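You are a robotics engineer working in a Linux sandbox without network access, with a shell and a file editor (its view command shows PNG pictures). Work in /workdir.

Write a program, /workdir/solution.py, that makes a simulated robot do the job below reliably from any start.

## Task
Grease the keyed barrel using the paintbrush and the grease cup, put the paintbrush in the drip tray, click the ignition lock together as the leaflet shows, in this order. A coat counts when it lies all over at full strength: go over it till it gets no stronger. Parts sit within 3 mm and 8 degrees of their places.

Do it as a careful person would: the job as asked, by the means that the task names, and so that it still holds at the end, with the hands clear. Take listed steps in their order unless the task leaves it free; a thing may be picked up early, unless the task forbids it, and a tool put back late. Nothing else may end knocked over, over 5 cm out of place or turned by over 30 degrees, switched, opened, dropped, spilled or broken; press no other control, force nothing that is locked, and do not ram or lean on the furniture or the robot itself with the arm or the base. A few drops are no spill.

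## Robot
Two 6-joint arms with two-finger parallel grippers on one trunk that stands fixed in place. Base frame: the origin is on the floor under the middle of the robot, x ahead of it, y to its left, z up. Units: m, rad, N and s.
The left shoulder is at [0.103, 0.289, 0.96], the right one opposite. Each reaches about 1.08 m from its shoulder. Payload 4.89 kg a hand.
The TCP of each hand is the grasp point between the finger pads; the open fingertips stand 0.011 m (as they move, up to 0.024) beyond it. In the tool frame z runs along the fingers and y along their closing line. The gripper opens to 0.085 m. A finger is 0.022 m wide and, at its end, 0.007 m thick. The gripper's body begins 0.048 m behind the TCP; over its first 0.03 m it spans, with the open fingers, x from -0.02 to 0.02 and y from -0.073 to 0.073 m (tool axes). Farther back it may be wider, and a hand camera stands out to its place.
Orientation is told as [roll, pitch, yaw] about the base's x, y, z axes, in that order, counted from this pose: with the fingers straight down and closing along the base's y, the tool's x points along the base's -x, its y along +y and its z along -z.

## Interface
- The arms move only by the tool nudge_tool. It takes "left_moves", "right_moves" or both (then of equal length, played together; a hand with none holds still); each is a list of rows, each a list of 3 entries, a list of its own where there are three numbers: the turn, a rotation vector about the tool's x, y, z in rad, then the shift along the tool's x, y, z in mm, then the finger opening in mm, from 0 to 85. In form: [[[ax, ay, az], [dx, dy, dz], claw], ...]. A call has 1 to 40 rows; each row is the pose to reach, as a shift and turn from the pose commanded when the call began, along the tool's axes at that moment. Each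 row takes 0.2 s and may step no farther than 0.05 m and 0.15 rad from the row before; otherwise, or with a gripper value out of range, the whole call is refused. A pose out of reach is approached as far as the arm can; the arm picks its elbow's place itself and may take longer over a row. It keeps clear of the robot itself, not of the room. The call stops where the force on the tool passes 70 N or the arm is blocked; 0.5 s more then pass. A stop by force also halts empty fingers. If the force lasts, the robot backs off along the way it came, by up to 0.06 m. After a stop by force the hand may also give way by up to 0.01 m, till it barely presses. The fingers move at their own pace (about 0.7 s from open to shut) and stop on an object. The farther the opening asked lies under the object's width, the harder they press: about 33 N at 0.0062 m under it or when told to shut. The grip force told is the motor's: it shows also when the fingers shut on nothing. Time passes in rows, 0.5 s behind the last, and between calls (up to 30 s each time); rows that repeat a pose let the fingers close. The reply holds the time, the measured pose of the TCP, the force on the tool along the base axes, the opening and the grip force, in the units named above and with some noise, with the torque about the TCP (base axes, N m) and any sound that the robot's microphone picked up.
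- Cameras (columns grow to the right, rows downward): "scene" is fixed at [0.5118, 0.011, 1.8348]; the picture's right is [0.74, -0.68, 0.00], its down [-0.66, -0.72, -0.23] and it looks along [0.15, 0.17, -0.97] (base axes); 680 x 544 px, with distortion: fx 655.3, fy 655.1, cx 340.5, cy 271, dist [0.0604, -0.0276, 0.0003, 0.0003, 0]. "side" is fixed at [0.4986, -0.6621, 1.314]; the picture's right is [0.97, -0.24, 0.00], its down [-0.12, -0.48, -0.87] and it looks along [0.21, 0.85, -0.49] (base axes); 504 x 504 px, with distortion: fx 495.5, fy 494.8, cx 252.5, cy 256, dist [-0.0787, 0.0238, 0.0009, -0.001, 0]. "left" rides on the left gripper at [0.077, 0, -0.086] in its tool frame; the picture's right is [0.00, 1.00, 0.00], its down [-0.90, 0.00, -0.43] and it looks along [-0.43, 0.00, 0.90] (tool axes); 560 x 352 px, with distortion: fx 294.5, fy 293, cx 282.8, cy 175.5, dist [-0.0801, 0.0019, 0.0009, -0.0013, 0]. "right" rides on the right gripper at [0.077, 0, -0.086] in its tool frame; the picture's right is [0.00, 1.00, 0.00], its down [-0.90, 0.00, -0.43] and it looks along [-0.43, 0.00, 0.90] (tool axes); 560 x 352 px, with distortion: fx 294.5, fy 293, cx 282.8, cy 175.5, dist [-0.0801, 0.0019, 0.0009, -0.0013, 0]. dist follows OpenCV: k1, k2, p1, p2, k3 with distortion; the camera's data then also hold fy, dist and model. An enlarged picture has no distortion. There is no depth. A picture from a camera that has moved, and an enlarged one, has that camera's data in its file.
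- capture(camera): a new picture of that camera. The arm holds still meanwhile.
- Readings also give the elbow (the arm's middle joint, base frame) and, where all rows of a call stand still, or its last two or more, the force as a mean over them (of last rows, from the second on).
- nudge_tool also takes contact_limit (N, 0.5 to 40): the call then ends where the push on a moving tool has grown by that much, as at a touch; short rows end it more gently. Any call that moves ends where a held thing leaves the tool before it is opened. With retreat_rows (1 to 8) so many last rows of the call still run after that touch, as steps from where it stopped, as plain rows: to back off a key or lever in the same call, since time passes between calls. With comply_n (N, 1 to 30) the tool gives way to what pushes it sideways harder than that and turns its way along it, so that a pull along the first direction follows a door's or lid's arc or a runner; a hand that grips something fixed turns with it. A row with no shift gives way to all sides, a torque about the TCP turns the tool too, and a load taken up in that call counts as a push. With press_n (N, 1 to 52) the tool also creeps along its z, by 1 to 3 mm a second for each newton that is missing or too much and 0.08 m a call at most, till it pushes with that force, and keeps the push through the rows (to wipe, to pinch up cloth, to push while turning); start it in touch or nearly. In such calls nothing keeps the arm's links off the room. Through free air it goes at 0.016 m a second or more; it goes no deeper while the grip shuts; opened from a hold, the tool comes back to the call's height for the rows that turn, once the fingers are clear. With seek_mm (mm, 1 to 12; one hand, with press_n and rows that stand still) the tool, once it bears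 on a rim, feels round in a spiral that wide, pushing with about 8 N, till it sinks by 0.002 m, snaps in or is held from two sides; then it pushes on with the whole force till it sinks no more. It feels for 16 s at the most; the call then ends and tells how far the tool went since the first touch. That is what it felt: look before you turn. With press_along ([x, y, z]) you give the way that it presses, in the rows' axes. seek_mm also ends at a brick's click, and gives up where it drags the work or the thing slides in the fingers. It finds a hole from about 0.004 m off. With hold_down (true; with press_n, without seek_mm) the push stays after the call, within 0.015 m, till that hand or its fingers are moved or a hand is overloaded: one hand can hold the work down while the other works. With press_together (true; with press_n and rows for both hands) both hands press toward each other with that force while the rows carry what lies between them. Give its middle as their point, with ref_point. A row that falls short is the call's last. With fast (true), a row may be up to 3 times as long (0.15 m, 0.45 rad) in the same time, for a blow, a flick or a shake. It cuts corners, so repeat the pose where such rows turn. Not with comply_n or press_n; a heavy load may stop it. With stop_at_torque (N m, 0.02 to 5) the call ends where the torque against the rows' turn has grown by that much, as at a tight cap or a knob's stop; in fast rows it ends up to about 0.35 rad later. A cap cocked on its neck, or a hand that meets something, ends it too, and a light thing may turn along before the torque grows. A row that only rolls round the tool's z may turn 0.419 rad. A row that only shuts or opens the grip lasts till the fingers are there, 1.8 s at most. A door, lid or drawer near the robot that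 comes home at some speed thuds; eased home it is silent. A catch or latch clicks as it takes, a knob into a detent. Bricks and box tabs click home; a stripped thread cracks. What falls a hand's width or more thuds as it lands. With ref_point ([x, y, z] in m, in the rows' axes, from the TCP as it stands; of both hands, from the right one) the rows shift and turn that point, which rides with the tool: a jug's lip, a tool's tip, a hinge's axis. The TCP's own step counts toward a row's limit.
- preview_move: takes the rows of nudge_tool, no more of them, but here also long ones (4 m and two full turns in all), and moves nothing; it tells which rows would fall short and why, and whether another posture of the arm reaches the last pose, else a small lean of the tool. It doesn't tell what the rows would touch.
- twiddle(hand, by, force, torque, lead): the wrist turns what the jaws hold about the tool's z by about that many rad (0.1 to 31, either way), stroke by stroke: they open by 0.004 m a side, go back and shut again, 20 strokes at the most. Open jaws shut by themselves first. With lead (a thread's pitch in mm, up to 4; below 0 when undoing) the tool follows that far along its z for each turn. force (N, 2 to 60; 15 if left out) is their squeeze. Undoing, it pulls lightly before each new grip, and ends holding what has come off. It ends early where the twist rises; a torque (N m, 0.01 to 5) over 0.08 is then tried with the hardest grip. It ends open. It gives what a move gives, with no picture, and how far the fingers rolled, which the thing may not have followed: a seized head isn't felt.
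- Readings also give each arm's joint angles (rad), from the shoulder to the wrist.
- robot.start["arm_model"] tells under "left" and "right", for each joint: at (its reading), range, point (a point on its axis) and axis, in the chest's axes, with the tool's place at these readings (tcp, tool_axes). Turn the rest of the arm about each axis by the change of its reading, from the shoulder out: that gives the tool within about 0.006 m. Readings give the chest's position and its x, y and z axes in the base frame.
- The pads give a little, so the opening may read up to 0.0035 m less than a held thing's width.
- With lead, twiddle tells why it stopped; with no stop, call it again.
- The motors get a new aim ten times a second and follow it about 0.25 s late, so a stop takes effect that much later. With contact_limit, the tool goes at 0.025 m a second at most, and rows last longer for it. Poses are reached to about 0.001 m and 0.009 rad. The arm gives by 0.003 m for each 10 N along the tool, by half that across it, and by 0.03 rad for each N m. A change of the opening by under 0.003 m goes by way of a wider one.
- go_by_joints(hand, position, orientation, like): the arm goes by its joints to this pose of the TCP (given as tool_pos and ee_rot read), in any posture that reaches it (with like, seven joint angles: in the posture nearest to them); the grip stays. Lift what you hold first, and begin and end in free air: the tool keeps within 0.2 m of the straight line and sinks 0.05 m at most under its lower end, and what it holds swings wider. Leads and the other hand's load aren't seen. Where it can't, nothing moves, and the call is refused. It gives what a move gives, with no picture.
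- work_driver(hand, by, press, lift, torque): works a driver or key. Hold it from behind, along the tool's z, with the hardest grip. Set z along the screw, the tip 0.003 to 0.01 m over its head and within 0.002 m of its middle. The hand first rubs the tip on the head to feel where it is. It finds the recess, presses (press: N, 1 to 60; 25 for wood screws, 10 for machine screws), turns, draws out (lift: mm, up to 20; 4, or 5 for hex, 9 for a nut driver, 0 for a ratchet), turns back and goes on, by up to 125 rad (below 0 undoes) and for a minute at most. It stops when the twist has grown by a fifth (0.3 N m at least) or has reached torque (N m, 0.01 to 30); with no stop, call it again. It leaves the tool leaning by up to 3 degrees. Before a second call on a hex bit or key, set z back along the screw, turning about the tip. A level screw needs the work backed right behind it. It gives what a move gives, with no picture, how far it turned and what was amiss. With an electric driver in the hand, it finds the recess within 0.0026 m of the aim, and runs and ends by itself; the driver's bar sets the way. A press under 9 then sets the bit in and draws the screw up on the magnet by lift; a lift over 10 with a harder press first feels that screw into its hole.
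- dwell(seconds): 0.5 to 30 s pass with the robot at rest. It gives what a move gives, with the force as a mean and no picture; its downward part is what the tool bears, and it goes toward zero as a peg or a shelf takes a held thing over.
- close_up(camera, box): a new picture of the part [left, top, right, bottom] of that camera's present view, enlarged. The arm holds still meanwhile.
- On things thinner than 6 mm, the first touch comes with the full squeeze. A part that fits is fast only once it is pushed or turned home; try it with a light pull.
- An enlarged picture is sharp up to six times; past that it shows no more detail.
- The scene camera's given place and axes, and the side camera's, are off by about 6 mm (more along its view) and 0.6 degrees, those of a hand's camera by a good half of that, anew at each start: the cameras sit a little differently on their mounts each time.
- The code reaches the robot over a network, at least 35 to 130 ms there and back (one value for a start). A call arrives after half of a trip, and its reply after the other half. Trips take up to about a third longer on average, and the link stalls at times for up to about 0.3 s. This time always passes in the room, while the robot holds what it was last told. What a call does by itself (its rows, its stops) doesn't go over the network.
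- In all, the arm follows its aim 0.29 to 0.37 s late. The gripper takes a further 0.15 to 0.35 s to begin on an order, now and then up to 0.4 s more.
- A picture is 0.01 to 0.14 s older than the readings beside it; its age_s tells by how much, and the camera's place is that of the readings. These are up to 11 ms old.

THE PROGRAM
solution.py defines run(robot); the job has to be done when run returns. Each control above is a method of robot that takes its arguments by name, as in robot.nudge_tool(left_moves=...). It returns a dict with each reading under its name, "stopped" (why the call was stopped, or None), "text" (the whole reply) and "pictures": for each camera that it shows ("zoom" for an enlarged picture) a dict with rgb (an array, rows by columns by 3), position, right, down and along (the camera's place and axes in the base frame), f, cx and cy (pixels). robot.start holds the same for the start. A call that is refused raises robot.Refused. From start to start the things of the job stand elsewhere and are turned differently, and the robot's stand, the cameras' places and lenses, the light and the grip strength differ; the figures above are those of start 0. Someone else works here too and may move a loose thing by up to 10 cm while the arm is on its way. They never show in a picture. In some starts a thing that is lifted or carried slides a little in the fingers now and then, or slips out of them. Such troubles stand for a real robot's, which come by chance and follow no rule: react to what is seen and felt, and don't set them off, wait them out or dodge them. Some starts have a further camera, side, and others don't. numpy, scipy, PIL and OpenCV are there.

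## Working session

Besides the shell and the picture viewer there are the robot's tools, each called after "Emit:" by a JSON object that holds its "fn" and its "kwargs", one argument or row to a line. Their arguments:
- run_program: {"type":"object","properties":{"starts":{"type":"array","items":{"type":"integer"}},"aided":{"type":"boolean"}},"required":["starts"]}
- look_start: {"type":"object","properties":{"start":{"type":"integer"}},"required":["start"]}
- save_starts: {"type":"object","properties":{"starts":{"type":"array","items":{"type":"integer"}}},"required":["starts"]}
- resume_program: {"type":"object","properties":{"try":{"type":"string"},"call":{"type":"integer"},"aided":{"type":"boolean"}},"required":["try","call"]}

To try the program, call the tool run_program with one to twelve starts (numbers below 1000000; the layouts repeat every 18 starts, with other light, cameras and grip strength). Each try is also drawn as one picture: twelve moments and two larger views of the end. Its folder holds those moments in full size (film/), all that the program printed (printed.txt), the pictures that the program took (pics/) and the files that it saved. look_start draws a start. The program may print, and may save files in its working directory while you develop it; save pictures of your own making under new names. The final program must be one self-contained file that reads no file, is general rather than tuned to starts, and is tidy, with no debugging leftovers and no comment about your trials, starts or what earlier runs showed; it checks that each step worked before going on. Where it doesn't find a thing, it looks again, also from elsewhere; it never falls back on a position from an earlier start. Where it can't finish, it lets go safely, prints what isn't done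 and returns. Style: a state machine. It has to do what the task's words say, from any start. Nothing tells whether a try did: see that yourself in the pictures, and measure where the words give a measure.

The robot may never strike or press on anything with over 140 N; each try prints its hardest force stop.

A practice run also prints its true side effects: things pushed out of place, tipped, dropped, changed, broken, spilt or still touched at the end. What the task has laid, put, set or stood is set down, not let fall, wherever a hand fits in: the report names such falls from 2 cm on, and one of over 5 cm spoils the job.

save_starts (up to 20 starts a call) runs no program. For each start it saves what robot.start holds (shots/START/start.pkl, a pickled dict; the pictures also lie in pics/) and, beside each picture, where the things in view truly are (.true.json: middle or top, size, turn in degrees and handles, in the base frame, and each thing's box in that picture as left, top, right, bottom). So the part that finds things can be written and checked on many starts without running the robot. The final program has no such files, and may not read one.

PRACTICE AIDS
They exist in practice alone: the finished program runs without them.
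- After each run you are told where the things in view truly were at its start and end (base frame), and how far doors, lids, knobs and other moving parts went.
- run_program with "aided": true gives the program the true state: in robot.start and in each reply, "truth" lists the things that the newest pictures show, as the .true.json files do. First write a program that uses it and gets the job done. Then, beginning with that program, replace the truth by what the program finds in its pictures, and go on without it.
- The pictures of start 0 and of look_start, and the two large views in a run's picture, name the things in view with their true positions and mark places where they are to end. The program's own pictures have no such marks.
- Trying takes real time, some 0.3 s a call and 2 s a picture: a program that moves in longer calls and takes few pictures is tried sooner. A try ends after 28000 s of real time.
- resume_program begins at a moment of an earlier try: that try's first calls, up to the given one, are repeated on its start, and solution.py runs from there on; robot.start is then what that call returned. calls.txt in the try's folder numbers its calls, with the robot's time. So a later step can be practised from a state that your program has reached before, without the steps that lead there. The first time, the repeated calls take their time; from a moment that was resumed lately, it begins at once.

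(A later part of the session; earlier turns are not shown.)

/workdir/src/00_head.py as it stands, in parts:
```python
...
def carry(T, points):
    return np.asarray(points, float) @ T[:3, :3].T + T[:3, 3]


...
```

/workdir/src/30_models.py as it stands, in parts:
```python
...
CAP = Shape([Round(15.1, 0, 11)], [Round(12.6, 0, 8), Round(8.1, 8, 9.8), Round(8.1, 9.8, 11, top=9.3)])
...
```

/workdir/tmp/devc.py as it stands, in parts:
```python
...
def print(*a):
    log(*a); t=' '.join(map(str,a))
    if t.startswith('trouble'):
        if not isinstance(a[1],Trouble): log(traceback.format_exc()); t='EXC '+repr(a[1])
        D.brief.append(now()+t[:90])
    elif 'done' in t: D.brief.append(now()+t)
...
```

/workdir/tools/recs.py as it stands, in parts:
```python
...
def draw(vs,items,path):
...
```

```bash
cd /workdir; cat src/55_plan.py src/60_pilot.py
```

```text
# ---------------------------------------------------------------- planning grasps

HOVER = 42.0        # the hand waits this far above its grasp
MOST_LEAN = 66 * DEG
LEANS = DEG * np.array([0, 7, -7, 15, -15] + [sign * a for a in range(25, 125, 10) for sign in (1, -1)])


@dataclass
class Stance:
    """A hand's pose on a grip, in the thing's frame and before its yaw about the thing's axis."""
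    grip: Grip
    lean: float
    pose: np.ndarray
    cost: float


@dataclass
class Plan:
    arm: Arm
    grip: Grip
    grasp: np.ndarray   # the hand's pose at the thing
    goal: np.ndarray    # the thing's pose when it is put down
    cost: float


def stances(grips, leans, depths=(2, 4, 6.5, 10), aside=0.0):
    """The stances in which the pads, their middle or a strip aside of it, cover enough of the grip; firmest first."""
    found = []
    for grip, lean, share, depth in itertools.product(grips, leans, (0.2, 0.5, 0.8), depths):
        axes = FINGERS_DOWN @ turn([0, lean, 0])
        tips = UP * (grip.low + share * (grip.high - grip.low)) + axes @ (aside * np.sign(axes[2, 0]), 0, depth)
        on_pad = (np.outer(np.arange(grip.low + 0.25, grip.high, 0.5), UP) - tips) @ axes
        covered = 0.5 * np.sum((np.abs(on_pad[:, 0]) < 10) & (on_pad[:, 2] < -0.7))
        if covered >= 4:
            slant = abs(math.sin(lean))
            cost = grip.cost + 0.8 * slant + max(0, 14 - covered) / 5 + 0.35 * max(0, 5 - depth) * slant
            found.append(Stance(grip, lean, frame(tips - tip_length(grip.width) * axes[:, 2], axes), cost))
    return sorted(found, key=lambda stance: stance.cost)


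@lru_cache(maxsize=None)
def hand_points(grip):
    """Points on a hand that is about to close on this grip."""
    shut = hand_shape(grip.width).samples[:, :3]
    return np.vstack([hand_shape(grip.span).samples[::2, :3], shut[shut[:, 2] > 18]])


def way_out(hand):
    """The steepest way up along the faces of the pads."""
    return unit(UP - hand[:3, 1] * hand[2, 1])


def arm_points(arm, hand, points):
    """Points of the hand and its load, and the sides of the wrist that face the bench and the leaflet."""
    joints = arm.joints(hand)
    return np.vstack([carry(hand, points), joints - 62 * UP, joints + 62 * unit((1, 0, -0.6))])


def strain(arm, hand, grip, obstacles):
    """How awkward a hand pose is to reach and how tight it is there; infinite if it will not do."""
    if -hand[2, 2] < math.cos(MOST_LEAN):
        return np.inf
    hover = shifted(hand, HOVER * way_out(hand))
    spare, roll = min(arm.spare(hand), arm.spare(hover)), abs(arm.roll(hand))
    if spare < REACH_SPARE or roll > ROLL_RANGE - 10 * DEG:
        return np.inf
    points = arm_points(arm, hand, hand_points(grip))
    clear = gaps(points, obstacles)
    if clear.min() < 0.8 or any(gaps(points + up * way_out(hand), obstacles).min() < 0.8 for up in (14, 28, HOVER)):
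        return np.inf
    return 3 * np.sum(np.maximum(0, 1 - clear / 6) ** 2) + max(0, 25 - spare) / 25 + 0.08 * roll + 1 + hand[2, 2]


def landing(arm, seat, grip, goals, obstacles):
    """The least awkward hand pose that brings a thing, seated so in the hand, to one of the goals."""
    best, unseat = (np.inf, None), inverse(seat)
    for cost, goal in goals:
        if cost < best[0] - 0.3:
            hand = goal @ unseat
            best = min(best, (cost + strain(arm, hand, grip, obstacles), hand), key=lambda entry: entry[0])
    return best


def plan_move(thing, goals, any_yaw, choices, arms, obstacles):
    """The best way to take the thing to one of the goals, which are pairs of cost and pose; or None.

    With any_yaw, the thing may arrive turned about its own axis.
    """
    best, loosest = None, np.inf
    for stance in choices:
        if stance.cost > loosest:
            break
        grip, landings = stance.grip, {}
        for arm, yaw in itertools.product(arms, grip.yaws_on(thing.pose)):
            hold, key = frame(R=spin(yaw)) @ stance.pose, (arm, None if any_yaw else yaw)
            grasp = thing.pose @ hold
            if stance.cost + landings.get(key, [0])[0] >= (best.cost if best else np.inf):
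                continue
            cost = stance.cost + strain(arm, grasp, grip, obstacles)
            if cost == np.inf or thing.shape.distance(carry(hold, hand_shape(grip.width + 4).samples[:, :3])).min() < 1:
                continue
            if key not in landings:
                landings[key] = landing(arm, inverse(stance.pose if any_yaw else hold), grip, goals, obstacles)
            cost += landings[key][0]
            if cost < (best.cost if best else np.inf):
                best = Plan(arm, grip, grasp, landings[key][1] @ inverse(hold), cost)
                loosest = min(loosest, cost - 0.2, stance.cost + max(0.8, cost / 3))
    return best


class Planner:
    """Chooses the goals for a thing and finds the grasp that takes it there."""

    def __init__(self, rig, bench):
        self.rig, self.bench = rig, bench
        self.slack = 0.0        # in a tight place, the fingers may be stopped this much short of their grasp

    @property
    def idle(self):
        return [arm for arm in self.rig.arms if arm.load is None]

    def obstacles(self, *without):
        return [(shape, shifted(pose, -self.slack * UP)) for shape, pose in self.bench.obstacles(*without)]

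    def seat_goals(self, part):
        yaws = np.arange(0, 359 * DEG, part.period) if part.period else ANY_YAW
        return [(0.0, self.bench.nest @ frame(part.seat * UP, spin(yaw))) for yaw in yaws]

    def spot_goals(self, part, attitudes):
        """The free places with each of the attitudes, which are pairs of cost and turn."""
        return [(0.3 * rank + cost, frame(spot - (part.points @ attitude[2]).min() * UP, attitude))
                for rank, spot in enumerate(self.bench.free_spots(part)) for cost, attitude in attitudes]

    def standing_goals(self, part):
        """Upright on a free place; a round part is squat, and rights itself from a slant."""
        slants = (0,) if part.period else (0, 22 * DEG, -22 * DEG)
        return self.spot_goals(part, [(2 * abs(slant), spin(yaw) @ turn([0, slant, 0]))
                                      for slant in slants for yaw in ANY_YAW[::3]])

    def lying_goals(self, part):
        """On its side with its top towards the robot, from where a hand can stand it up."""
        axis = part.pose[:3, 2]
        headings = [bearing(axis)] if abs(axis[2]) < 0.7 else bearing(part.pose[:3, 0]) + ANY_YAW[::6]
        return self.spot_goals(part, [
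            (abs(off), spin(np.pi + off - heading) @ swing(axis, level(heading)) @ part.pose[:3, :3])
            for heading in headings for off in (0, 35 * DEG, -35 * DEG)])

    def held_goals(self, arm):
        """On a free place, tilted as the thing now is in the hand."""
        return self.spot_goals(arm.load.thing, [(0.0, spin(yaw) @ arm.carried[:3, :3]) for yaw in ANY_YAW[::2]])

    def brush_goals(self, pose, lifts):
        """The brush over a pose, rolled any way and lifted a little, as the fingers need room under it."""
        return [(0.2 * lift, shifted(pose, lift * UP) @ frame(R=spin(yaw))) for lift in lifts for yaw in ANY_YAW]

    def rest_goals(self):
        return self.brush_goals(self.bench.nest @ BRUSH_ON_REST, (0, 3, 6, 10, 14))

    def tray_goals(self):
        brush, floor = self.bench.brush, carry(self.bench.tray.pose, (0, 0, 8.4))
        poses = [brush.placed(floor, self.bench.tray.pose[:3, :3] @ turn([end, 0, 0])) for end in (LYING, -LYING)]
        return [goal for pose in poses for goal in self.brush_goals(pose, (3, 7, 10, 13, 16, 19))]

    def to_seat(self, part, *without):
        goals = self.seat_goals(part)
        loose = [(other.shape, other.pose) for other in self.bench.loose(part, *self.bench.fitted, *without)]
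        if gaps(carry(goals[0][1], part.points), loose).min() < 4:
            return None
        return plan_move(part, goals, not part.period, stances(part.grips, LEANS[:7]), self.idle,
                         self.obstacles(part, *without))

    def to_spot(self, part, *without):
        """To a free place, upright if that can be done at once and else on its side."""
        obstacles, ways = self.obstacles(part, *without), [(self.standing_goals(part), True)]
        ways += [(self.lying_goals(part), False)] if tilt_of(part.pose) > 50 * DEG else []
        leans, aside = (np.pi - LEANS, -7) if tilt_of(part.pose) > 125 * DEG else (LEANS, 7)
        choices = [stances(part.grips, leans), stances(part.grips, leans[5:], aside=aside)]
        plans = (plan_move(part, goals, any_yaw, choice, self.idle, obstacles)
                 for goals, any_yaw in ways for choice in choices)
        return next(filter(None, plans), None)

    def to_hold(self, barrel, *without):
        """The barrel by the flats of its key, in line with the left hand."""
        return plan_move(barrel, self.standing_goals(barrel), True, stances([KEY_FLATS], LEANS[:1]), [self.rig.left],
                         self.obstacles(barrel, *without))

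    def to_paint(self, brush, *without):
        """The brush deep in the right hand, slanting forward like a pen."""
        return plan_move(brush, self.tray_goals(), True, stances([HANDLE], [60 * DEG], [9]), [self.rig.right],
                         self.obstacles(brush, *without))

    def to_rest(self, brush, *without):
        return self.lay_brush(self.rest_goals(), without)

    def to_tray(self, brush, *without):
        return self.lay_brush(self.tray_goals(), without)

    def lay_brush(self, goals, without):
        brush, choices = self.bench.brush, stances([HANDLE, HANDLE_MIDDLE], [LYING], (3.0, 6.5))
        return plan_move(brush, goals, True, choices, self.idle, self.obstacles(brush, *without))

    def goal_for(self, arm, *choices):
        """The goal that suits what the hand holds, from the first of these lists that has one."""
        for goals in choices:
            hand = landing(arm, arm.load.seat, arm.load.grip, goals, self.bench.obstacles())[1]
            if hand is not None:
                return hand @ arm.load.seat
        raise Trouble(f"there is no room to put down the {arm.load.thing.name}")

    def resting_place(self, arm):
        """Where to put what the hand holds out of the way."""
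        if arm.load.thing is self.bench.brush:
            return self.goal_for(arm, self.rest_goals(), self.tray_goals())
        return self.goal_for(arm, self.standing_goals(arm.load.thing), self.held_goals(arm))

    def in_the_way(self, thing, planner):
        """A loose thing near this one or near the nest without which the planner finds a way; or None."""
        def distance(other):
            near = gaps(carry(other.pose, other.points), [(thing.shape, thing.pose)], 90)[0]
            return min(near, norm(other.middle - self.bench.at(0, 0)))

        others = [other for other in self.bench.loose(thing, *self.bench.fitted) if other.grips]
        others = sorted((other for other in others if distance(other) < 80), key=distance)
        for count in range(1, len(others) + 1):
            if planner(thing, *others[:count]):
                return others[count - 1]
        return None

    def clearing(self, thing, planner):
        """What to move first, and how, where the planner cannot take a thing as it lies."""
        brush = self.bench.brush
        moved = brush if self.bench.under_brush(thing) else self.in_the_way(thing, planner) or thing
        if moved is not brush:
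            return moved, self.to_spot(moved)
        return brush, self.to_rest(brush) if thing is brush or self.bench.brush_in_tray() else self.to_tray(brush)

# ---------------------------------------------------------------- moving about

class Pilot:
    """Takes the hands from place to place over the things on the bench."""

    def __init__(self, rig, bench):
        self.rig, self.bench = rig, bench

    @staticmethod
    def outline(arm):
        """Points of the hand and of what it holds, in the tool's frame."""
        load = arm.load
        hand = hand_shape(load.grip.width if load else arm.jaw).samples[::2, :3]
        return np.vstack([hand, carry(load.seat, load.thing.points)]) if load else hand

    def clearance(self, arm, poses):
        points, obstacles = self.outline(arm), self.bench.obstacles()
        return min(gaps(arm_points(arm, pose, points), obstacles).min() for pose in poses)

    def route(self, arm, goal):
        """Up, across and down to the goal, no higher than the things on the way make it."""
        points = self.outline(arm)

        def over(height, step):
            floor = self.bench.nest[2, 3] + height
            return [arm.drawn_in(shifted(pose, UP * max(0, floor - carry(pose, points)[:, 2].min())))
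                    for pose in [arm.aim] + arm.steps([goal], step, step / 320)]

        heights = range(40 if arm.load else 80, 161, 20)
        way = over(max(heights, key=lambda h: min(self.clearance(arm, over(h, 25)), FAR - 1) - h / 100), 44)
        return [way[0], *way, way[-1], goal, goal]

    def spread(self, arm, jaw):
        """Has an empty hand open so far on its next move, and lifts it first if it has no room for that."""
        cramped = gaps(carry(arm.aim, hand_shape(jaw).samples[:, :3]), self.bench.obstacles()).min() < 6
        if cramped and jaw > arm.jaw:
            arm.move(arm.drawn_in(shifted(arm.aim, 45 * UP)))
        arm.jaw = jaw

    def go(self, arm, goal, jaw=None):
        """Moves a hand to the goal, once the other one is out of the way."""
        if jaw is not None and arm.load is None:
            self.spread(arm, jaw)
        way, other = self.route(arm, goal), self.rig.other(arm)
        if min(arm.room(pose, other) for pose in way) < (0 if other.load else 25):
            self.make_way(other)
        arm.move(*way, step=49.0)

    def make_way(self, arm):
        """Takes an empty hand to its rest, and a loaded one low over the bench to its own side."""
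        if arm.load:
            here, there = carry(arm.carried, arm.load.thing.shape.middle), self.bench.at(-110, 260 * arm.outward, 110)
            swung = spin(arm.heading(there) - arm.heading(here))
            goal = frame(there + swung @ (arm.aim[:3, 3] - here), swung @ arm.aim[:3, :3])
        else:
            self.spread(arm, WIDE)
            goal = arm.rest
        if norm(arm.aim[:3, 3] - goal[:3, 3]) > 10:
            arm.move(*self.route(arm, goal), step=49.0)
```

```bash
cd /workdir; cat src/10_arm.py src/45_rig.py
```

```text
# ---------------------------------------------------------------- arms

FINGERS_DOWN = np.diag([-1.0, 1.0, -1.0])
ROLL_RANGE = 166 * DEG
REACH_SPARE = 9.0
WIDE = 85.0
GIVE = np.array([0.15, 0.15, 0.3])      # mm for each newton along the tool's axes


def tip_length(opening):
    """How far the fingertips stand beyond the TCP."""
    return np.interp(opening, [0, 15, 30, 50, 68, 85], [24.0, 24.1, 23.5, 20.9, 16.9, 10.9])


def hand_axes(yaw, lean=0.0, towards=0.0):
    """Fingers down at this yaw, then swung by lean so that they point towards a bearing."""
    return turn(level(towards - np.pi / 2) * lean) @ spin(yaw) @ FINGERS_DOWN


@dataclass
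class Load:
    """What a hand holds, where it sits in the tool's frame, and how it is held."""
    thing: "Thing"
    seat: np.ndarray
    grip: "Grip"

    def __post_init__(self):
        self.as_grasped = self.seat

    @property
    def swung(self):
        return angle_between(self.as_grasped[:3, 2], self.seat[:3, 2])


class Arm:
    """One arm: its readings, its reach and its moves."""

    def __init__(self, rig, side):
        self.rig, self.side = rig, side
        model = rig.robot.start["arm_model"][side]
        joints = 1000 * np.array(model["point"])
        across = np.array(model["axis"][1])
        self.shoulder = joints[0] + 1000 * np.array(rig.readings["chest position"])
        self.offset = float((joints[6] - joints[0]) @ across)
        flat = joints - np.outer(joints @ across, across)
        self.span = norm(flat[3] - flat[1]) + norm(flat[4] - flat[3])
        wrist = joints[5] + across * ((joints[6] - joints[5]) @ across)
        self.wrist_link = abs(float((joints[6] - joints[5]) @ model["axis"][5]))
        self.hand_length = float((1000 * np.array(model["tcp"]) - wrist) @ model["tool_axes"][2])
        self.outward = np.sign(self.shoulder[1])
        self.rest = frame(self.shoulder + (340, 140 * self.outward, 60), hand_axes(20 * DEG * self.outward))
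        self.aim, self.jaw, self.load = self.pose, min(WIDE, self.opening), None
        self.clicked = False

    def reading(self, name):
        return np.array(self.rig.readings[f"{self.side}_{name}"], float)

    @property
    def pose(self):
        axes = Rotation.from_euler("xyz", self.reading("ee_rot")).as_matrix() @ FINGERS_DOWN
        return frame(1000 * self.reading("tool_pos"), axes)

    @property
    def opening(self):
        return 1000 * float(self.reading("gripper_width"))

    @property
    def carried(self):
        return self.pose @ self.load.seat

    def wrist(self, T):
        """For a hand pose: the middle of the wrist, the link that leads to it, and the bearing of the arm."""
        middle = T[:3, 3] - self.hand_length * T[:3, 2]
        out = middle - self.shoulder
        heading = bearing(out) - math.asin(max(-1.0, min(1.0, self.offset / norm(out[:2]))))
        return middle, unit(cross(T[:3, 2], level(heading + np.pi / 2))), heading

    def joints(self, T):
        """The middles of the three wrist joints."""
        middle, link, heading = self.wrist(T)
        second = middle - self.wrist_link * link
        return np.array([middle, second, second - self.offset * level(heading + np.pi / 2)])

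    def spare(self, T):
        """How much reach is left at a hand pose."""
        stretch = norm(self.joints(T)[2] - self.shoulder)
        return min(self.span - stretch, stretch - 220)

    def roll(self, T):
        link = self.wrist(T)[1]
        return math.atan2(-T[:3, 1] @ link, -T[:3, 0] @ link)

    def reaches(self, T):
        return self.spare(T) > REACH_SPARE and abs(self.roll(T)) < ROLL_RANGE

    def heading(self, point):
        return self.wrist(frame(point, FINGERS_DOWN))[2]

    def balls(self, T):
        """Middles and radii of balls that cover the hand, its load, the wrist and the forearm at a hand pose."""
        joints = self.joints(T)
        forearm = joints[2] + np.outer((90, 180), unit(self.shoulder + 300 * UP - joints[2]))
        middles = [carry(T, [(0, 0, -5), (0, 0, -65), (80, 0, -100), (0, 0, -150)]), joints, forearm]
        radii = [40, 72, 30, 48, 55, 55, 60, 60, 60]
        if self.load:
            middles.append(carry(T @ self.load.seat, np.outer(np.linspace(0, self.load.thing.shape.high[2], 6), UP)))
            radii += [10] * 6
        return np.vstack(middles), np.array(radii)

    def room(self, T, other):
        """About how far this arm, at a hand pose, stays from the other arm as that stands."""
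        (own, own_radii), (others, other_radii) = self.balls(T), other.balls(other.aim)
        return float((np.linalg.norm(own[:, None] - others, axis=2) - own_radii[:, None] - other_radii).min())

    def split(self, T):
        """Position, lean vector and a yaw that is unwrapped as the wrist can take it."""
        lean = swing(-UP, T[:3, 2])
        yaw, near = bearing(-(lean.T @ T[:3, 0])), self.wrist(T)[2] + self.roll(T)
        return np.r_[T[:3, 3], turn_vector(lean), near + wrap(yaw - near)]

    @staticmethod
    def join(v):
        return frame(v[:3], turn(v[3:6]) @ spin(v[6]) @ FINGERS_DOWN)

    def steps(self, way, step, swivel=0.14):
        """Poses, a step or a swivel apart, from the present aim through the poses of the way."""
        poses, last = [], self.split(self.aim)
        for goal in map(self.split, way):
            change = goal - last
            count = max(1, math.ceil(max(norm(change[:3]) / step, (norm(change[3:6]) + abs(change[6])) / swivel)))
            poses += [self.join(last + change * k / count) for k in range(1, count + 1)]
            last = goal
        return poses

    def drawn_in(self, T):
        """The pose drawn towards the shoulder as far as the reach needs."""
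        for _ in range(30):
            if self.spare(T) > REACH_SPARE / 2:
                break
            T = shifted(T, -4 * level(bearing(T[:3, 3] - self.shoulder)))
        return T

    def send(self, poses, **options):
        """Runs the poses as the rows of one call, listens for a click, and tells why it was stopped, if it was."""
        local = [inverse(self.aim) @ T for T in poses]
        rows = [[turn_vector(T).tolist(), T[:3, 3].tolist(), float(self.jaw)] for T in local]
        reply = self.rig.call("nudge_tool", **{self.side + "_moves": rows}, **options)
        self.aim = self.pose
        self.clicked |= bool(re.search(r"heard:.*(snap|click)", reply["text"]))
        self.rig.check_loads()
        return reply["stopped"]

    def astray(self, T):
        """How far the hand is from a pose, with a hundredth of a radian counted as a millimetre."""
        error = difference(self.pose, T)
        return max(norm(error[:3]), 100 * norm(error[3:]))

    def play(self, poses, **options):
        """Runs through the poses. Tells whether a touch ended that; any other hitch is a Trouble."""
        for first in range(0, len(poses), 40):
            batch = poses[first:first + 40]
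            stopped, goal = self.send(batch, **options), batch[-1]
            if not stopped and self.astray(goal) > 3:
                stopped = self.send([self.aim]) or self.send(self.steps([goal], 25.0), **options)
            if stopped and "contact_limit" in options:
                return True
            if stopped or self.astray(goal) > 8:
                raise Trouble(f"the {self.side} arm did not arrive: {stopped or 'it fell short'}")
            if self.astray(goal) < 3:
                self.aim = nudged(goal, 0.25 * difference(self.pose, goal))
        return False

    def move(self, *way, step=45.0, **options):
        return self.play(self.steps(way, step), **options)

    def feel(self, goal, limit, step=2.0):
        """Creeps towards the goal; tells whether it touched something on the way."""
        return self.move(goal, step=step, contact_limit=limit)

    def press(self, way, force, rows=5, **options):
        self.send([self.aim] * rows, press_n=force, press_along=(way @ self.aim[:3, :3]).tolist(), **options)

    def ease(self):
        """Backs off till the hand barely presses."""
        for _ in range(3):
            force, axes = self.reading("ft_force"), self.aim[:3, :3]
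            if norm(force) < 3:
                break
            self.send([shifted(self.aim, axes @ (GIVE * (force @ axes)))] * 3)

    def settle(self, goal):
        """Small corrections till the measured pose is near the goal."""
        for _ in range(2):
            error = difference(goal, self.pose)
            if norm(error[:3]) < 0.7:
                break
            self.move(nudged(self.aim, 0.7 * error))

    def set_jaw(self, opening):
        """Opens or shuts the fingers and waits till they are at rest."""
        self.jaw = opening
        self.play([self.aim])
        for _ in range(3):
            last = self.opening
            self.play([self.aim])
            if abs(self.opening - last) < 0.6:
                break

class Camera:
    """A fixed camera or a hand's camera, used through enlarged pictures."""

    def __init__(self, rig, name, arm=None):
        self.rig, self.name, self.arm = rig, name, arm
        self.lens = rig.robot.start["pictures"][name]
        self.mount = inverse(self.carrier) @ camera_pose(self.lens)
        self.bench_tint = None

    @property
    def carrier(self):
        return self.arm.pose if self.arm else np.eye(4)

    def hand_pose(self, point, distance, axes):
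        """The hand pose with these axes that has the point straight ahead of the camera."""
        return frame(point - axes @ carry(self.mount, [0, 0, distance]), axes)

    def faces(self, point):
        """Whether the point is close in front of the camera."""
        local = carry(inverse(self.carrier @ self.mount), point)
        return norm(local) < 450 and angle_between(local, UP) < 36 * DEG

    def look(self, point, half):
        """A view of what lies within half of the point."""
        local = carry(inverse(self.carrier @ self.mount), point)
        flat = local[:2] / max(local[2], 1.0)
        k1, k2 = self.lens.get("dist", (0, 0))[:2]
        r2 = min(flat @ flat, 1.2)
        middle = [self.lens["cx"], self.lens["cy"]] + self.lens["f"] * flat * (1 + k1 * r2 + k2 * r2 ** 2)
        size = np.array(self.lens["rgb"].shape[1::-1])
        extent = np.clip(half * self.lens["f"] / max(local[2], 1.0) / size[1], 1 / 12, 1 / 2) * size
        middle = np.clip(middle, extent, size - extent)
        box = [int(round(v)) for v in np.r_[middle - extent, middle + extent]]
        picture = self.rig.call("close_up", camera=self.name, box=box)["pictures"]["zoom"]
        return View(picture, self.carrier @ self.mount, norm(local))


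class Rig:
    """The robot with its newest readings, its arms and its cameras."""

    def __init__(self, robot):
        self.robot, self.readings = robot, dict(robot.start)
        self.left, self.right = Arm(self, "left"), Arm(self, "right")
        self.arms = (self.left, self.right)
        for arm in self.arms:
            arm.camera = Camera(self, arm.side, arm)
        self.scene = Camera(self, "scene")

    def other(self, arm):
        return self.left if arm is self.right else self.right

    def holder_of(self, thing):
        return next((arm for arm in self.arms if arm.load and arm.load.thing is thing), None)

    def call(self, name, **arguments):
        try:
            reply = getattr(self.robot, name)(**arguments)
        except self.robot.Refused as refusal:
            raise Trouble(f"{name} was refused: {refusal}") from refusal
        self.readings.update(reply)
        return reply

    def check_loads(self):
        for arm in self.arms:
            if arm.load and arm.opening < 0.5 * arm.load.grip.width:
                thing = arm.load.thing
                fall = carry(arm.carried, thing.shape.middle)[2] - BENCH_HEIGHT - 20
                thing.last_seen, arm.load = shifted(arm.carried, -fall * UP), None
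                raise Trouble(f"the {thing.name} slipped out of the {arm.side} hand")
```

```bash
cd /workdir; cat tmp/a0.txt tmp/a1.txt | cut -c1-170; cat tools/recs.py; cat tmp/t80.py
```

```text
65
rrel r28/23 523 [-142.3 -122.2   45.4] old e386 t94 s0.24 | new e397 t174 s0.18 raw0.28 | Tt96 15s
rrel r28/23 531 [-143.5   -0.    31.1] old e302 t37 s0.30 | new e302 t37 s0.17 raw0.25 | Tt96 14s
sing r29/51 54 [137.4 204.5  16.4] old e127 t96 s0.34 | new e51 t121 s0.07 raw0.07 | Tt0 16s
sing r29/51 62 [-9.1 -1.6 36.5] old e311 t78 s0.06 | new e285 t48 s0.05 raw0.14 | Tt0 18s
sing r30/12 223 [ 102.2 -207.2   37.9] old e338 t96 s0.29 | new e327 t85 s0.19 raw0.25 | Tt90 19s
sing r30/12 231 [ 81.7 141.7  20.6] old e17 t22 s0.15 | new e23 t114 s0.16 raw0.18 | Tt90 15s
sing r30/12 246 [  73.1 -193.8   17.2] old e330 t90 s0.28 | new e313 t113 s0.28 raw0.30 | Tt90 20s
sing r30/12 398 [135.  192.4  21.5] old e93 t83 s0.12 | new e90 t121 s0.08 raw0.20 | Tt90 17s
 cap r30/13 366 [  93.4 -117.    15.1] old e290 t87 s0.44 | new e277 t78 s0.15 raw0.38 | Tt90 3s
 cap r30/13 374 [227.6  77.5  23.9] old e284 t40 s0.19 | new e288 t42 s-0.06 raw0.09 | Tt90 3s
 cap r30/13 385 [ 111.5 -167.8   19.9] old e321 t96 s0.51 | new e330 t110 s0.31 raw0.34 | Tt90 3s
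 cap r30/13 480 [151.5 -41.9  22.2] old e235 t75 s0.59 | new e262 t125 s0.38 raw0.57 | Tt90 3s
 cap r30/13 555 [110.6 101.5  17. ] old e176 t108 s0.53 | new e169 t88 s0.31 raw0.38 | Tt90 3s
sing r30/17 221 [79.7 34.5 35. ] old e114 t80 s-0.23 | new e43 t156 s0.07 raw0.06 | Tt120 16s
sing r30/17 247 [199.2 121.7  22. ] old e182 t63 s0.41 | new e186 t50 s0.01 raw0.06 | Tt120 15s
sing r30/17 445 [ 55.8 -25.7  27.7] old e59 t114 s0.43 | new e25 t103 s0.19 raw0.23 | Tt120 17s
ring r30/2 227 [-19.9 -86.5  14.3] old e1609 t7 s0.66 | new e1608 t6 s0.34 raw0.65 | Tt180 4s
ring r30/2 258 [180.1 305.9  15.3] old e1281 t95 s0.29 | new e1256 t120 s0.48 raw0.48 | Tt180 4s
ring r30/2 272 [-61.6 170.9  22.5] old e1307 t83 s0.55 | new e1348 t71 s0.16 raw0.16 | Tt180 4s
rrel r30/3 63 [204.7 331.1  13.5] old e185 t71 s0.40 | new e188 t65 s0.40 raw0.40 | Tt0 15s
rrel r30/51 62 [ 133.5 -199.    32.7] old e283 t28 s0.25 | new e299 t9 s0.20 raw0.24 | Tt0 14s
otor r30/6 141 [ 207.2 -168.    13.1] old e290 t98 s0.22 | new e268 t122 s0.22 raw0.32 | Tt44 3s
otor r30/6 149 [106.6 -54.4  22.1] old e96 t54 s0.33 | new e121 t56 s0.24 raw0.45 | Tt44 3s
ring r30/7 228 [-0.4 -2.  30.3] old e74 t4 s0.80 | new e74 t4 s0.76 raw0.80 | Tt90 1s
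 cap r30/9 58 [218.6 249.6  18.4] old e259 t96 s0.40 | new e266 t96 s0.20 raw0.39 | Tt17 3s
rrel r31/56 182 [-124.4  114.8   29.3] old e52 t0 s0.65 | new e52 t0 s0.65 raw0.65 | Tt0 4s
 cap r31/57 69 [  63.8 -198.5   18.3] old e269 t111 s0.50 | new e252 t93 s0.18 raw0.26 | Tt26 4s
 cap r31/57 84 [ 64.2 -58.9  20.3] old e159 t88 s0.31 | new e146 t69 s0.21 raw0.38 | Tt26 4s
 cap r31/57 97 [67.  12.7 28.7] old e127 t111 s0.56 | new e125 t97 s0.17 raw0.42 | Tt26 4s
 cap r31/63 58 [211.6 248.7  15.8] old e257 t100 s0.45 | new e259 t99 s0.20 raw0.44 | Tt17 4s
 cap r31/63 83 [ 128.  -144.2   18.2] old e434 t108 s0.68 | new e435 t120 s0.33 raw0.54 | Tt17 3s
rrel r31/65 88 [-29.2 113.   15.7] old e130 t93 s0.57 | new e130 t93 s0.57 raw0.57 | Tt88 7s
rrel r31/70 218 [-34.2 159.6  38.4] old e364 t0 s0.61 | new e364 t1 s0.61 raw0.61 | Tt0 3s
65
rrel r28/23 527 [109.1  29.7  30.3] old e168 t85 s0.35 | new e184 t28 s0.24 raw0.34 | Tt96 17s
rrel r28/23 535 [ 74.3 209.7  14.9] old e1 t96 s0.49 | new e1 t96 s0.48 raw0.49 | Tt96 14s
sing r29/51 58 [150.   68.6  27.8] old e164 t114 s0.48 | new e140 t118 s0.08 raw0.26 | Tt0 17s
sing r29/51 68 [ 152.3 -187.8   25.5] old e366 t89 s0.23 | new e393 t98 s0.19 raw0.26 | Tt0 16s
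sing r30/12 227 [-0.2  2.7 20.9] old e143 t7 s0.36 | new e143 t3 s0.23 raw0.37 | Tt90 23s
sing r30/12 235 [  98.4 -205.2   21.3] old e289 t95 s0.26 | new e325 t178 s0.08 raw0.10 | Tt90 20s
sing r30/12 250 [44.8 40.2 31.7] old e95 t111 s0.36 | new e88 t123 s0.17 raw0.26 | Tt90 19s
sing r30/12 459 [93.4 23.2 24.8] old e118 t92 s0.36 | new e96 t87 s0.04 raw0.15 | Tt90 18s
 cap r30/13 370 [ 93.6 -59.   15.6] old e229 t75 s0.52 | new e231 t87 s0.21 raw0.31 | Tt90 3s
 cap r30/13 379 [125.5  71.2  13.2] old e189 t108 s0.56 | new e189 t109 s0.56 raw0.60 | Tt90 3s
 cap r30/13 416 [124.5  75.8  14.7] old e190 t78 s0.51 | new e187 t113 s0.44 raw0.50 | Tt90 3s
 cap r30/13 541 [89.2 -1.  22. ] old e144 t106 s0.45 | new e187 t112 s0.28 raw0.46 | Tt90 4s
 cap r30/13 653 [156.  -56.9  12.2] old e274 t94 s0.51 | new e275 t114 s0.22 raw0.27 | Tt90 4s
sing r30/17 237 [60.  -0.7 20.2] old e25 t86 s0.12 | new e1 t118 s0.46 raw0.50 | Tt120 23s
sing r30/17 313 [123.3  14.7  23.9] old e71 t91 s0.29 | new e65 t91 s0.14 raw0.27 | Tt120 17s
sing r30/17 455 [60.  -0.2 20.8] old e33 t89 s0.35 | new e2 t115 s0.40 raw0.44 | Tt120 27s
ring r30/2 254 [-125.3   -0.8   33.6] old e1535 t90 s0.45 | new e1517 t92 s0.29 raw0.30 | Tt180 3s
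ring r30/2 263 [26.4 58.5 12.6] old e1471 t87 s0.40 | new e1469 t93 s0.19 raw0.32 | Tt180 4s
ring r30/2 380 [-71.7 232.3  10.5] old e1295 t84 s0.50 | new e1286 t155 s0.17 raw0.31 | Tt180 3s
sing r30/4 286 [ 107.3 -167.4   31.7] old e205 t83 s0.41 | new e206 t119 s0.15 raw0.31 | Tt117 19s
otor r30/6 137 [180.6 210.5  10.6] old e311 t88 s-0.03 | new e278 t121 s0.16 raw0.38 | Tt44 4s
otor r30/6 145 [200.1 141.   12.3] old e244 t67 s0.16 | new e246 t121 s0.17 raw0.42 | Tt44 4s
otor r30/6 175 [  57.2 -101.5   11.5] old e122 t83 s0.14 | new e120 t108 s0.10 raw0.38 | Tt44 4s
ring r30/7 448 [ 99.6 330.1  15.5] old e290 t4 s0.28 | new e304 t19 s0.44 raw0.44 | Tt90 3s
 cap r30/9 62 [91.9 56.9 12.7] old e235 t94 s0.46 | new e241 t79 s0.28 raw0.36 | Tt17 4s
otor r31/57 53 [ 199.  -162.8   14.2] old e177 t9 s0.22 | new e184 t91 s0.20 raw0.22 | Tt90 3s
 cap r31/57 73 [73.2 36.9 18.3] old e127 t112 s0.52 | new e130 t96 s0.23 raw0.53 | Tt26 3s
 cap r31/57 91 [  65.8 -112.    13. ] old e192 t74 s0.47 | new e182 t84 s0.28 raw0.37 | Tt26 3s
rrel r31/62 196 [-20.5 160.4  37.8] old e128 t0 s0.66 | new e128 t0 s0.66 raw0.66 | Tt0 3s
 cap r31/63 70 [177.  146.9  14.4] old e267 t33 s0.18 | new e248 t47 s0.24 raw0.37 | Tt17 3s
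rrel r31/64 64 [227.2 324.9  25.8] old e400 t32 s0.27 | new e418 t50 s0.29 raw0.29 | Tt0 12s
rrel r31/69 231 [-154.6   55.    29.9] old e114 t1 s0.59 | new e114 t1 s0.58 raw0.59 | Tt0 3s
import sys,pickle,glob,time,types
for _f in sorted(glob.glob('/workdir/src/*.py')): exec(compile(open(_f).read(),_f,'exec'))
np.set_printoptions(precision=1,suppress=True,linewidth=200)
def views(r): return [View(dict(rgb=cv2.imdecode(v['jpg'],1),f=v['f'],cx=v['cx'],cy=v['cy']),v['pose'],v['distance']) for v in r['views']]
def recs(tags,runs='r2[6-9]',only=None):
    for f in sorted(glob.glob(f'/workdir/data/{runs}/rec*.pkl')):
        name=f.split('/')[-2]+'/'+f.split('rec')[-1][:-4]
        if only and name not in only: continue
        for r in pickle.load(open(f,'rb')):
            if any(r['tag'].startswith(t) for t in tags): yield name,r
def world(r):
    b=Bench(); b.nest=r['nest']
    for t in b.things: t.pose=r['known'][t.name]
    for p in b.parts:
        if b.seated(p): b.fitted.append(p)
        else: break
    arms=[types.SimpleNamespace(pose=p,opening=o,load=None) for p,o in r.get('arms',[])]
    th=next((t for t in b.things if t.name[-4:].strip()==r['tag'][4:]),None)
    return b,Eyes(types.SimpleNamespace(arms=arms),b,None),th
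def terr(r,th,T):
    t=r['truth'].get(th.name)
    return carry(T,th.shape.middle)-1000*np.array(t['centre']) if t and 'centre' in t else np.full(3,np.nan)
def draw(vs,items,path):
    ims=[]
    for v in vs:
        im=cv2.resize(v.rgb.astype(np.uint8),None,fx=1.25,fy=1.25,interpolation=cv2.INTER_CUBIC)
        for (sh,T,sc),col in zip(items,((255,0,0),(0,255,0),(0,255,255))):
            for u in (v.project(v.edges(sh,T,sc)[0])+.5)*1.25-.5: cv2.circle(im,(int(u[0]*8),int(u[1]*8)),7,col,-1,cv2.LINE_AA,3)
        ims.append(cv2.resize(im,(700,438)))
    im=np.hstack(ims)[...,::-1]
    if path: cv2.imwrite(path,im)
    return im
exec(open("/workdir/tools/recs.py").read())
I=pickle.load(open('/workdir/data/ins.pkl','rb')); ims=[]
for c in I:
    if c['name']=='r30/13' and c['r']['n'] in (355,):
        r=c['r']; b,E,th=world(r); vs=views(r); point=carry(r['guess'],CAP.middle)
        L=[Sighting(CAP,fit(CAP,th.placed(c['true'],a),vs,stiffness(1,.1,.1)),vs,()) for a in th.attitudes((LYING,),1,2)]
        s=max(L,key=lambda s:s.score); ax=s.pose[:3,2]
        for a in th.attitudes((LYING,),1,4.5):
            g=th.placed(point,a); res=[v.search(CAP,g,16,1.5) for v in vs]
            m=meeting(vs,[carry(p,CAP.middle) for p,_ in res],point)
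            print(f'{angle_between(a[:,2],ax)/DEG:.0f}',[round(x[1],2) for x in res],m-c['true'])
        for p in candidates(CAP,[th.placed(point,a) for a in th.attitudes((LYING,),1,4.5)],vs,16,stiffness(4,.25,.25,4),()):
            q=Sighting(CAP,p,vs,()); print(f'{angle_between(p[:3,2],ax)/DEG:.0f} {q.score:.2f} {q.evidence:.0f}',carry(p,CAP.middle)-c['true'])
```

```bash
cd /workdir; export OMP_NUM_THREADS=1; cat >> tmp/t80.py <<'E'
        print('guess',point-c['true'],[ (v.eye-c['true']) for v in vs], s.score, carry(s.pose,CAP.middle)-c['true'])
        draw(vs,[(CAP,s.pose,()),(CAP,p,())],'tmp/o.jpg')
E
python tmp/t80.py
```

```text
55 [0.22, 0.1] [ 1.  10.2  2.9]
67 [0.22, 0.14] [-1.1  9.5  1.4]
79 [0.22, 0.18] [-1.7  6.  -6.8]
90 [0.26, 0.17] [-2.6  6.3 -7.6]
102 [0.15, 0.16] [  3.9 -16.9   8.9]
113 [0.2, 0.16] [-10.6  -0.3  25.6]
125 [0.21, 0.16] [-3.5  0.7 21.8]
137 [0.26, 0.2] [ 15.8   0.4 -13.2]
148 [0.39, 0.25] [-4.7 -4.1 21.5]
160 [0.4, 0.38] [ 13.8   0.1 -25.4]
171 [0.57, 0.48] [ 13.4   2.3 -28.3]
177 [0.48, 0.56] [ 11.6   5.3 -25.7]
165 [0.34, 0.42] [ 10.1   5.8 -24.6]
154 [0.24, 0.24] [  9.2   4.4 -24.9]
142 [0.2, 0.14] [ 0.7 11.9  4.9]
130 [0.24, 0.11] [ 1.2 11.7  3. ]
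119 [0.28, 0.13] [  8.5  -2.5 -17.3]
107 [0.27, 0.15] [ 0.5  9.9 -3.8]
96 [0.26, 0.27] [ -2.    9.4 -11.1]
84 [0.22, 0.28] [-3.3 10.5 -5.7]
72 [0.2, 0.23] [-4.9  9.4 -7.1]
61 [0.22, 0.18] [-0.4  0.8 24.2]
49 [0.29, 0.14] [ 9.3  1.8 -1.9]
38 [0.34, 0.2] [-6.3 -5.9 17.3]
26 [0.38, 0.3] [ 12.1  -1.6 -21.5]
14 [0.52, 0.44] [ 13.4   2.3 -28.3]
3 [0.43, 0.58] [ 12.3   3.4 -27.1]
9 [0.28, 0.45] [ 11.8   4.2 -25.7]
20 [0.2, 0.3] [  7.5   3.  -21.1]
32 [0.23, 0.2] [  5.3  -0.3 -18.6]
44 [0.24, 0.13] [ 1.  10.1  5. ]
178 0.47 90 [ 10.9   5.7 -24.3]
4 0.44 78 [ 11.8   2.9 -26.2]
177 0.43 73 [ 12.7   2.1 -22.3]
164 0.34 38 [ 11.8   5.1 -25.9]
guess [ 3.2 -3.6  0.6] [array([-14.9,  84.6, 190.2]), array([-85.3, -21.8, 189.4])] 0.5141371002696962 [-0.1  0.2  0.9]
```

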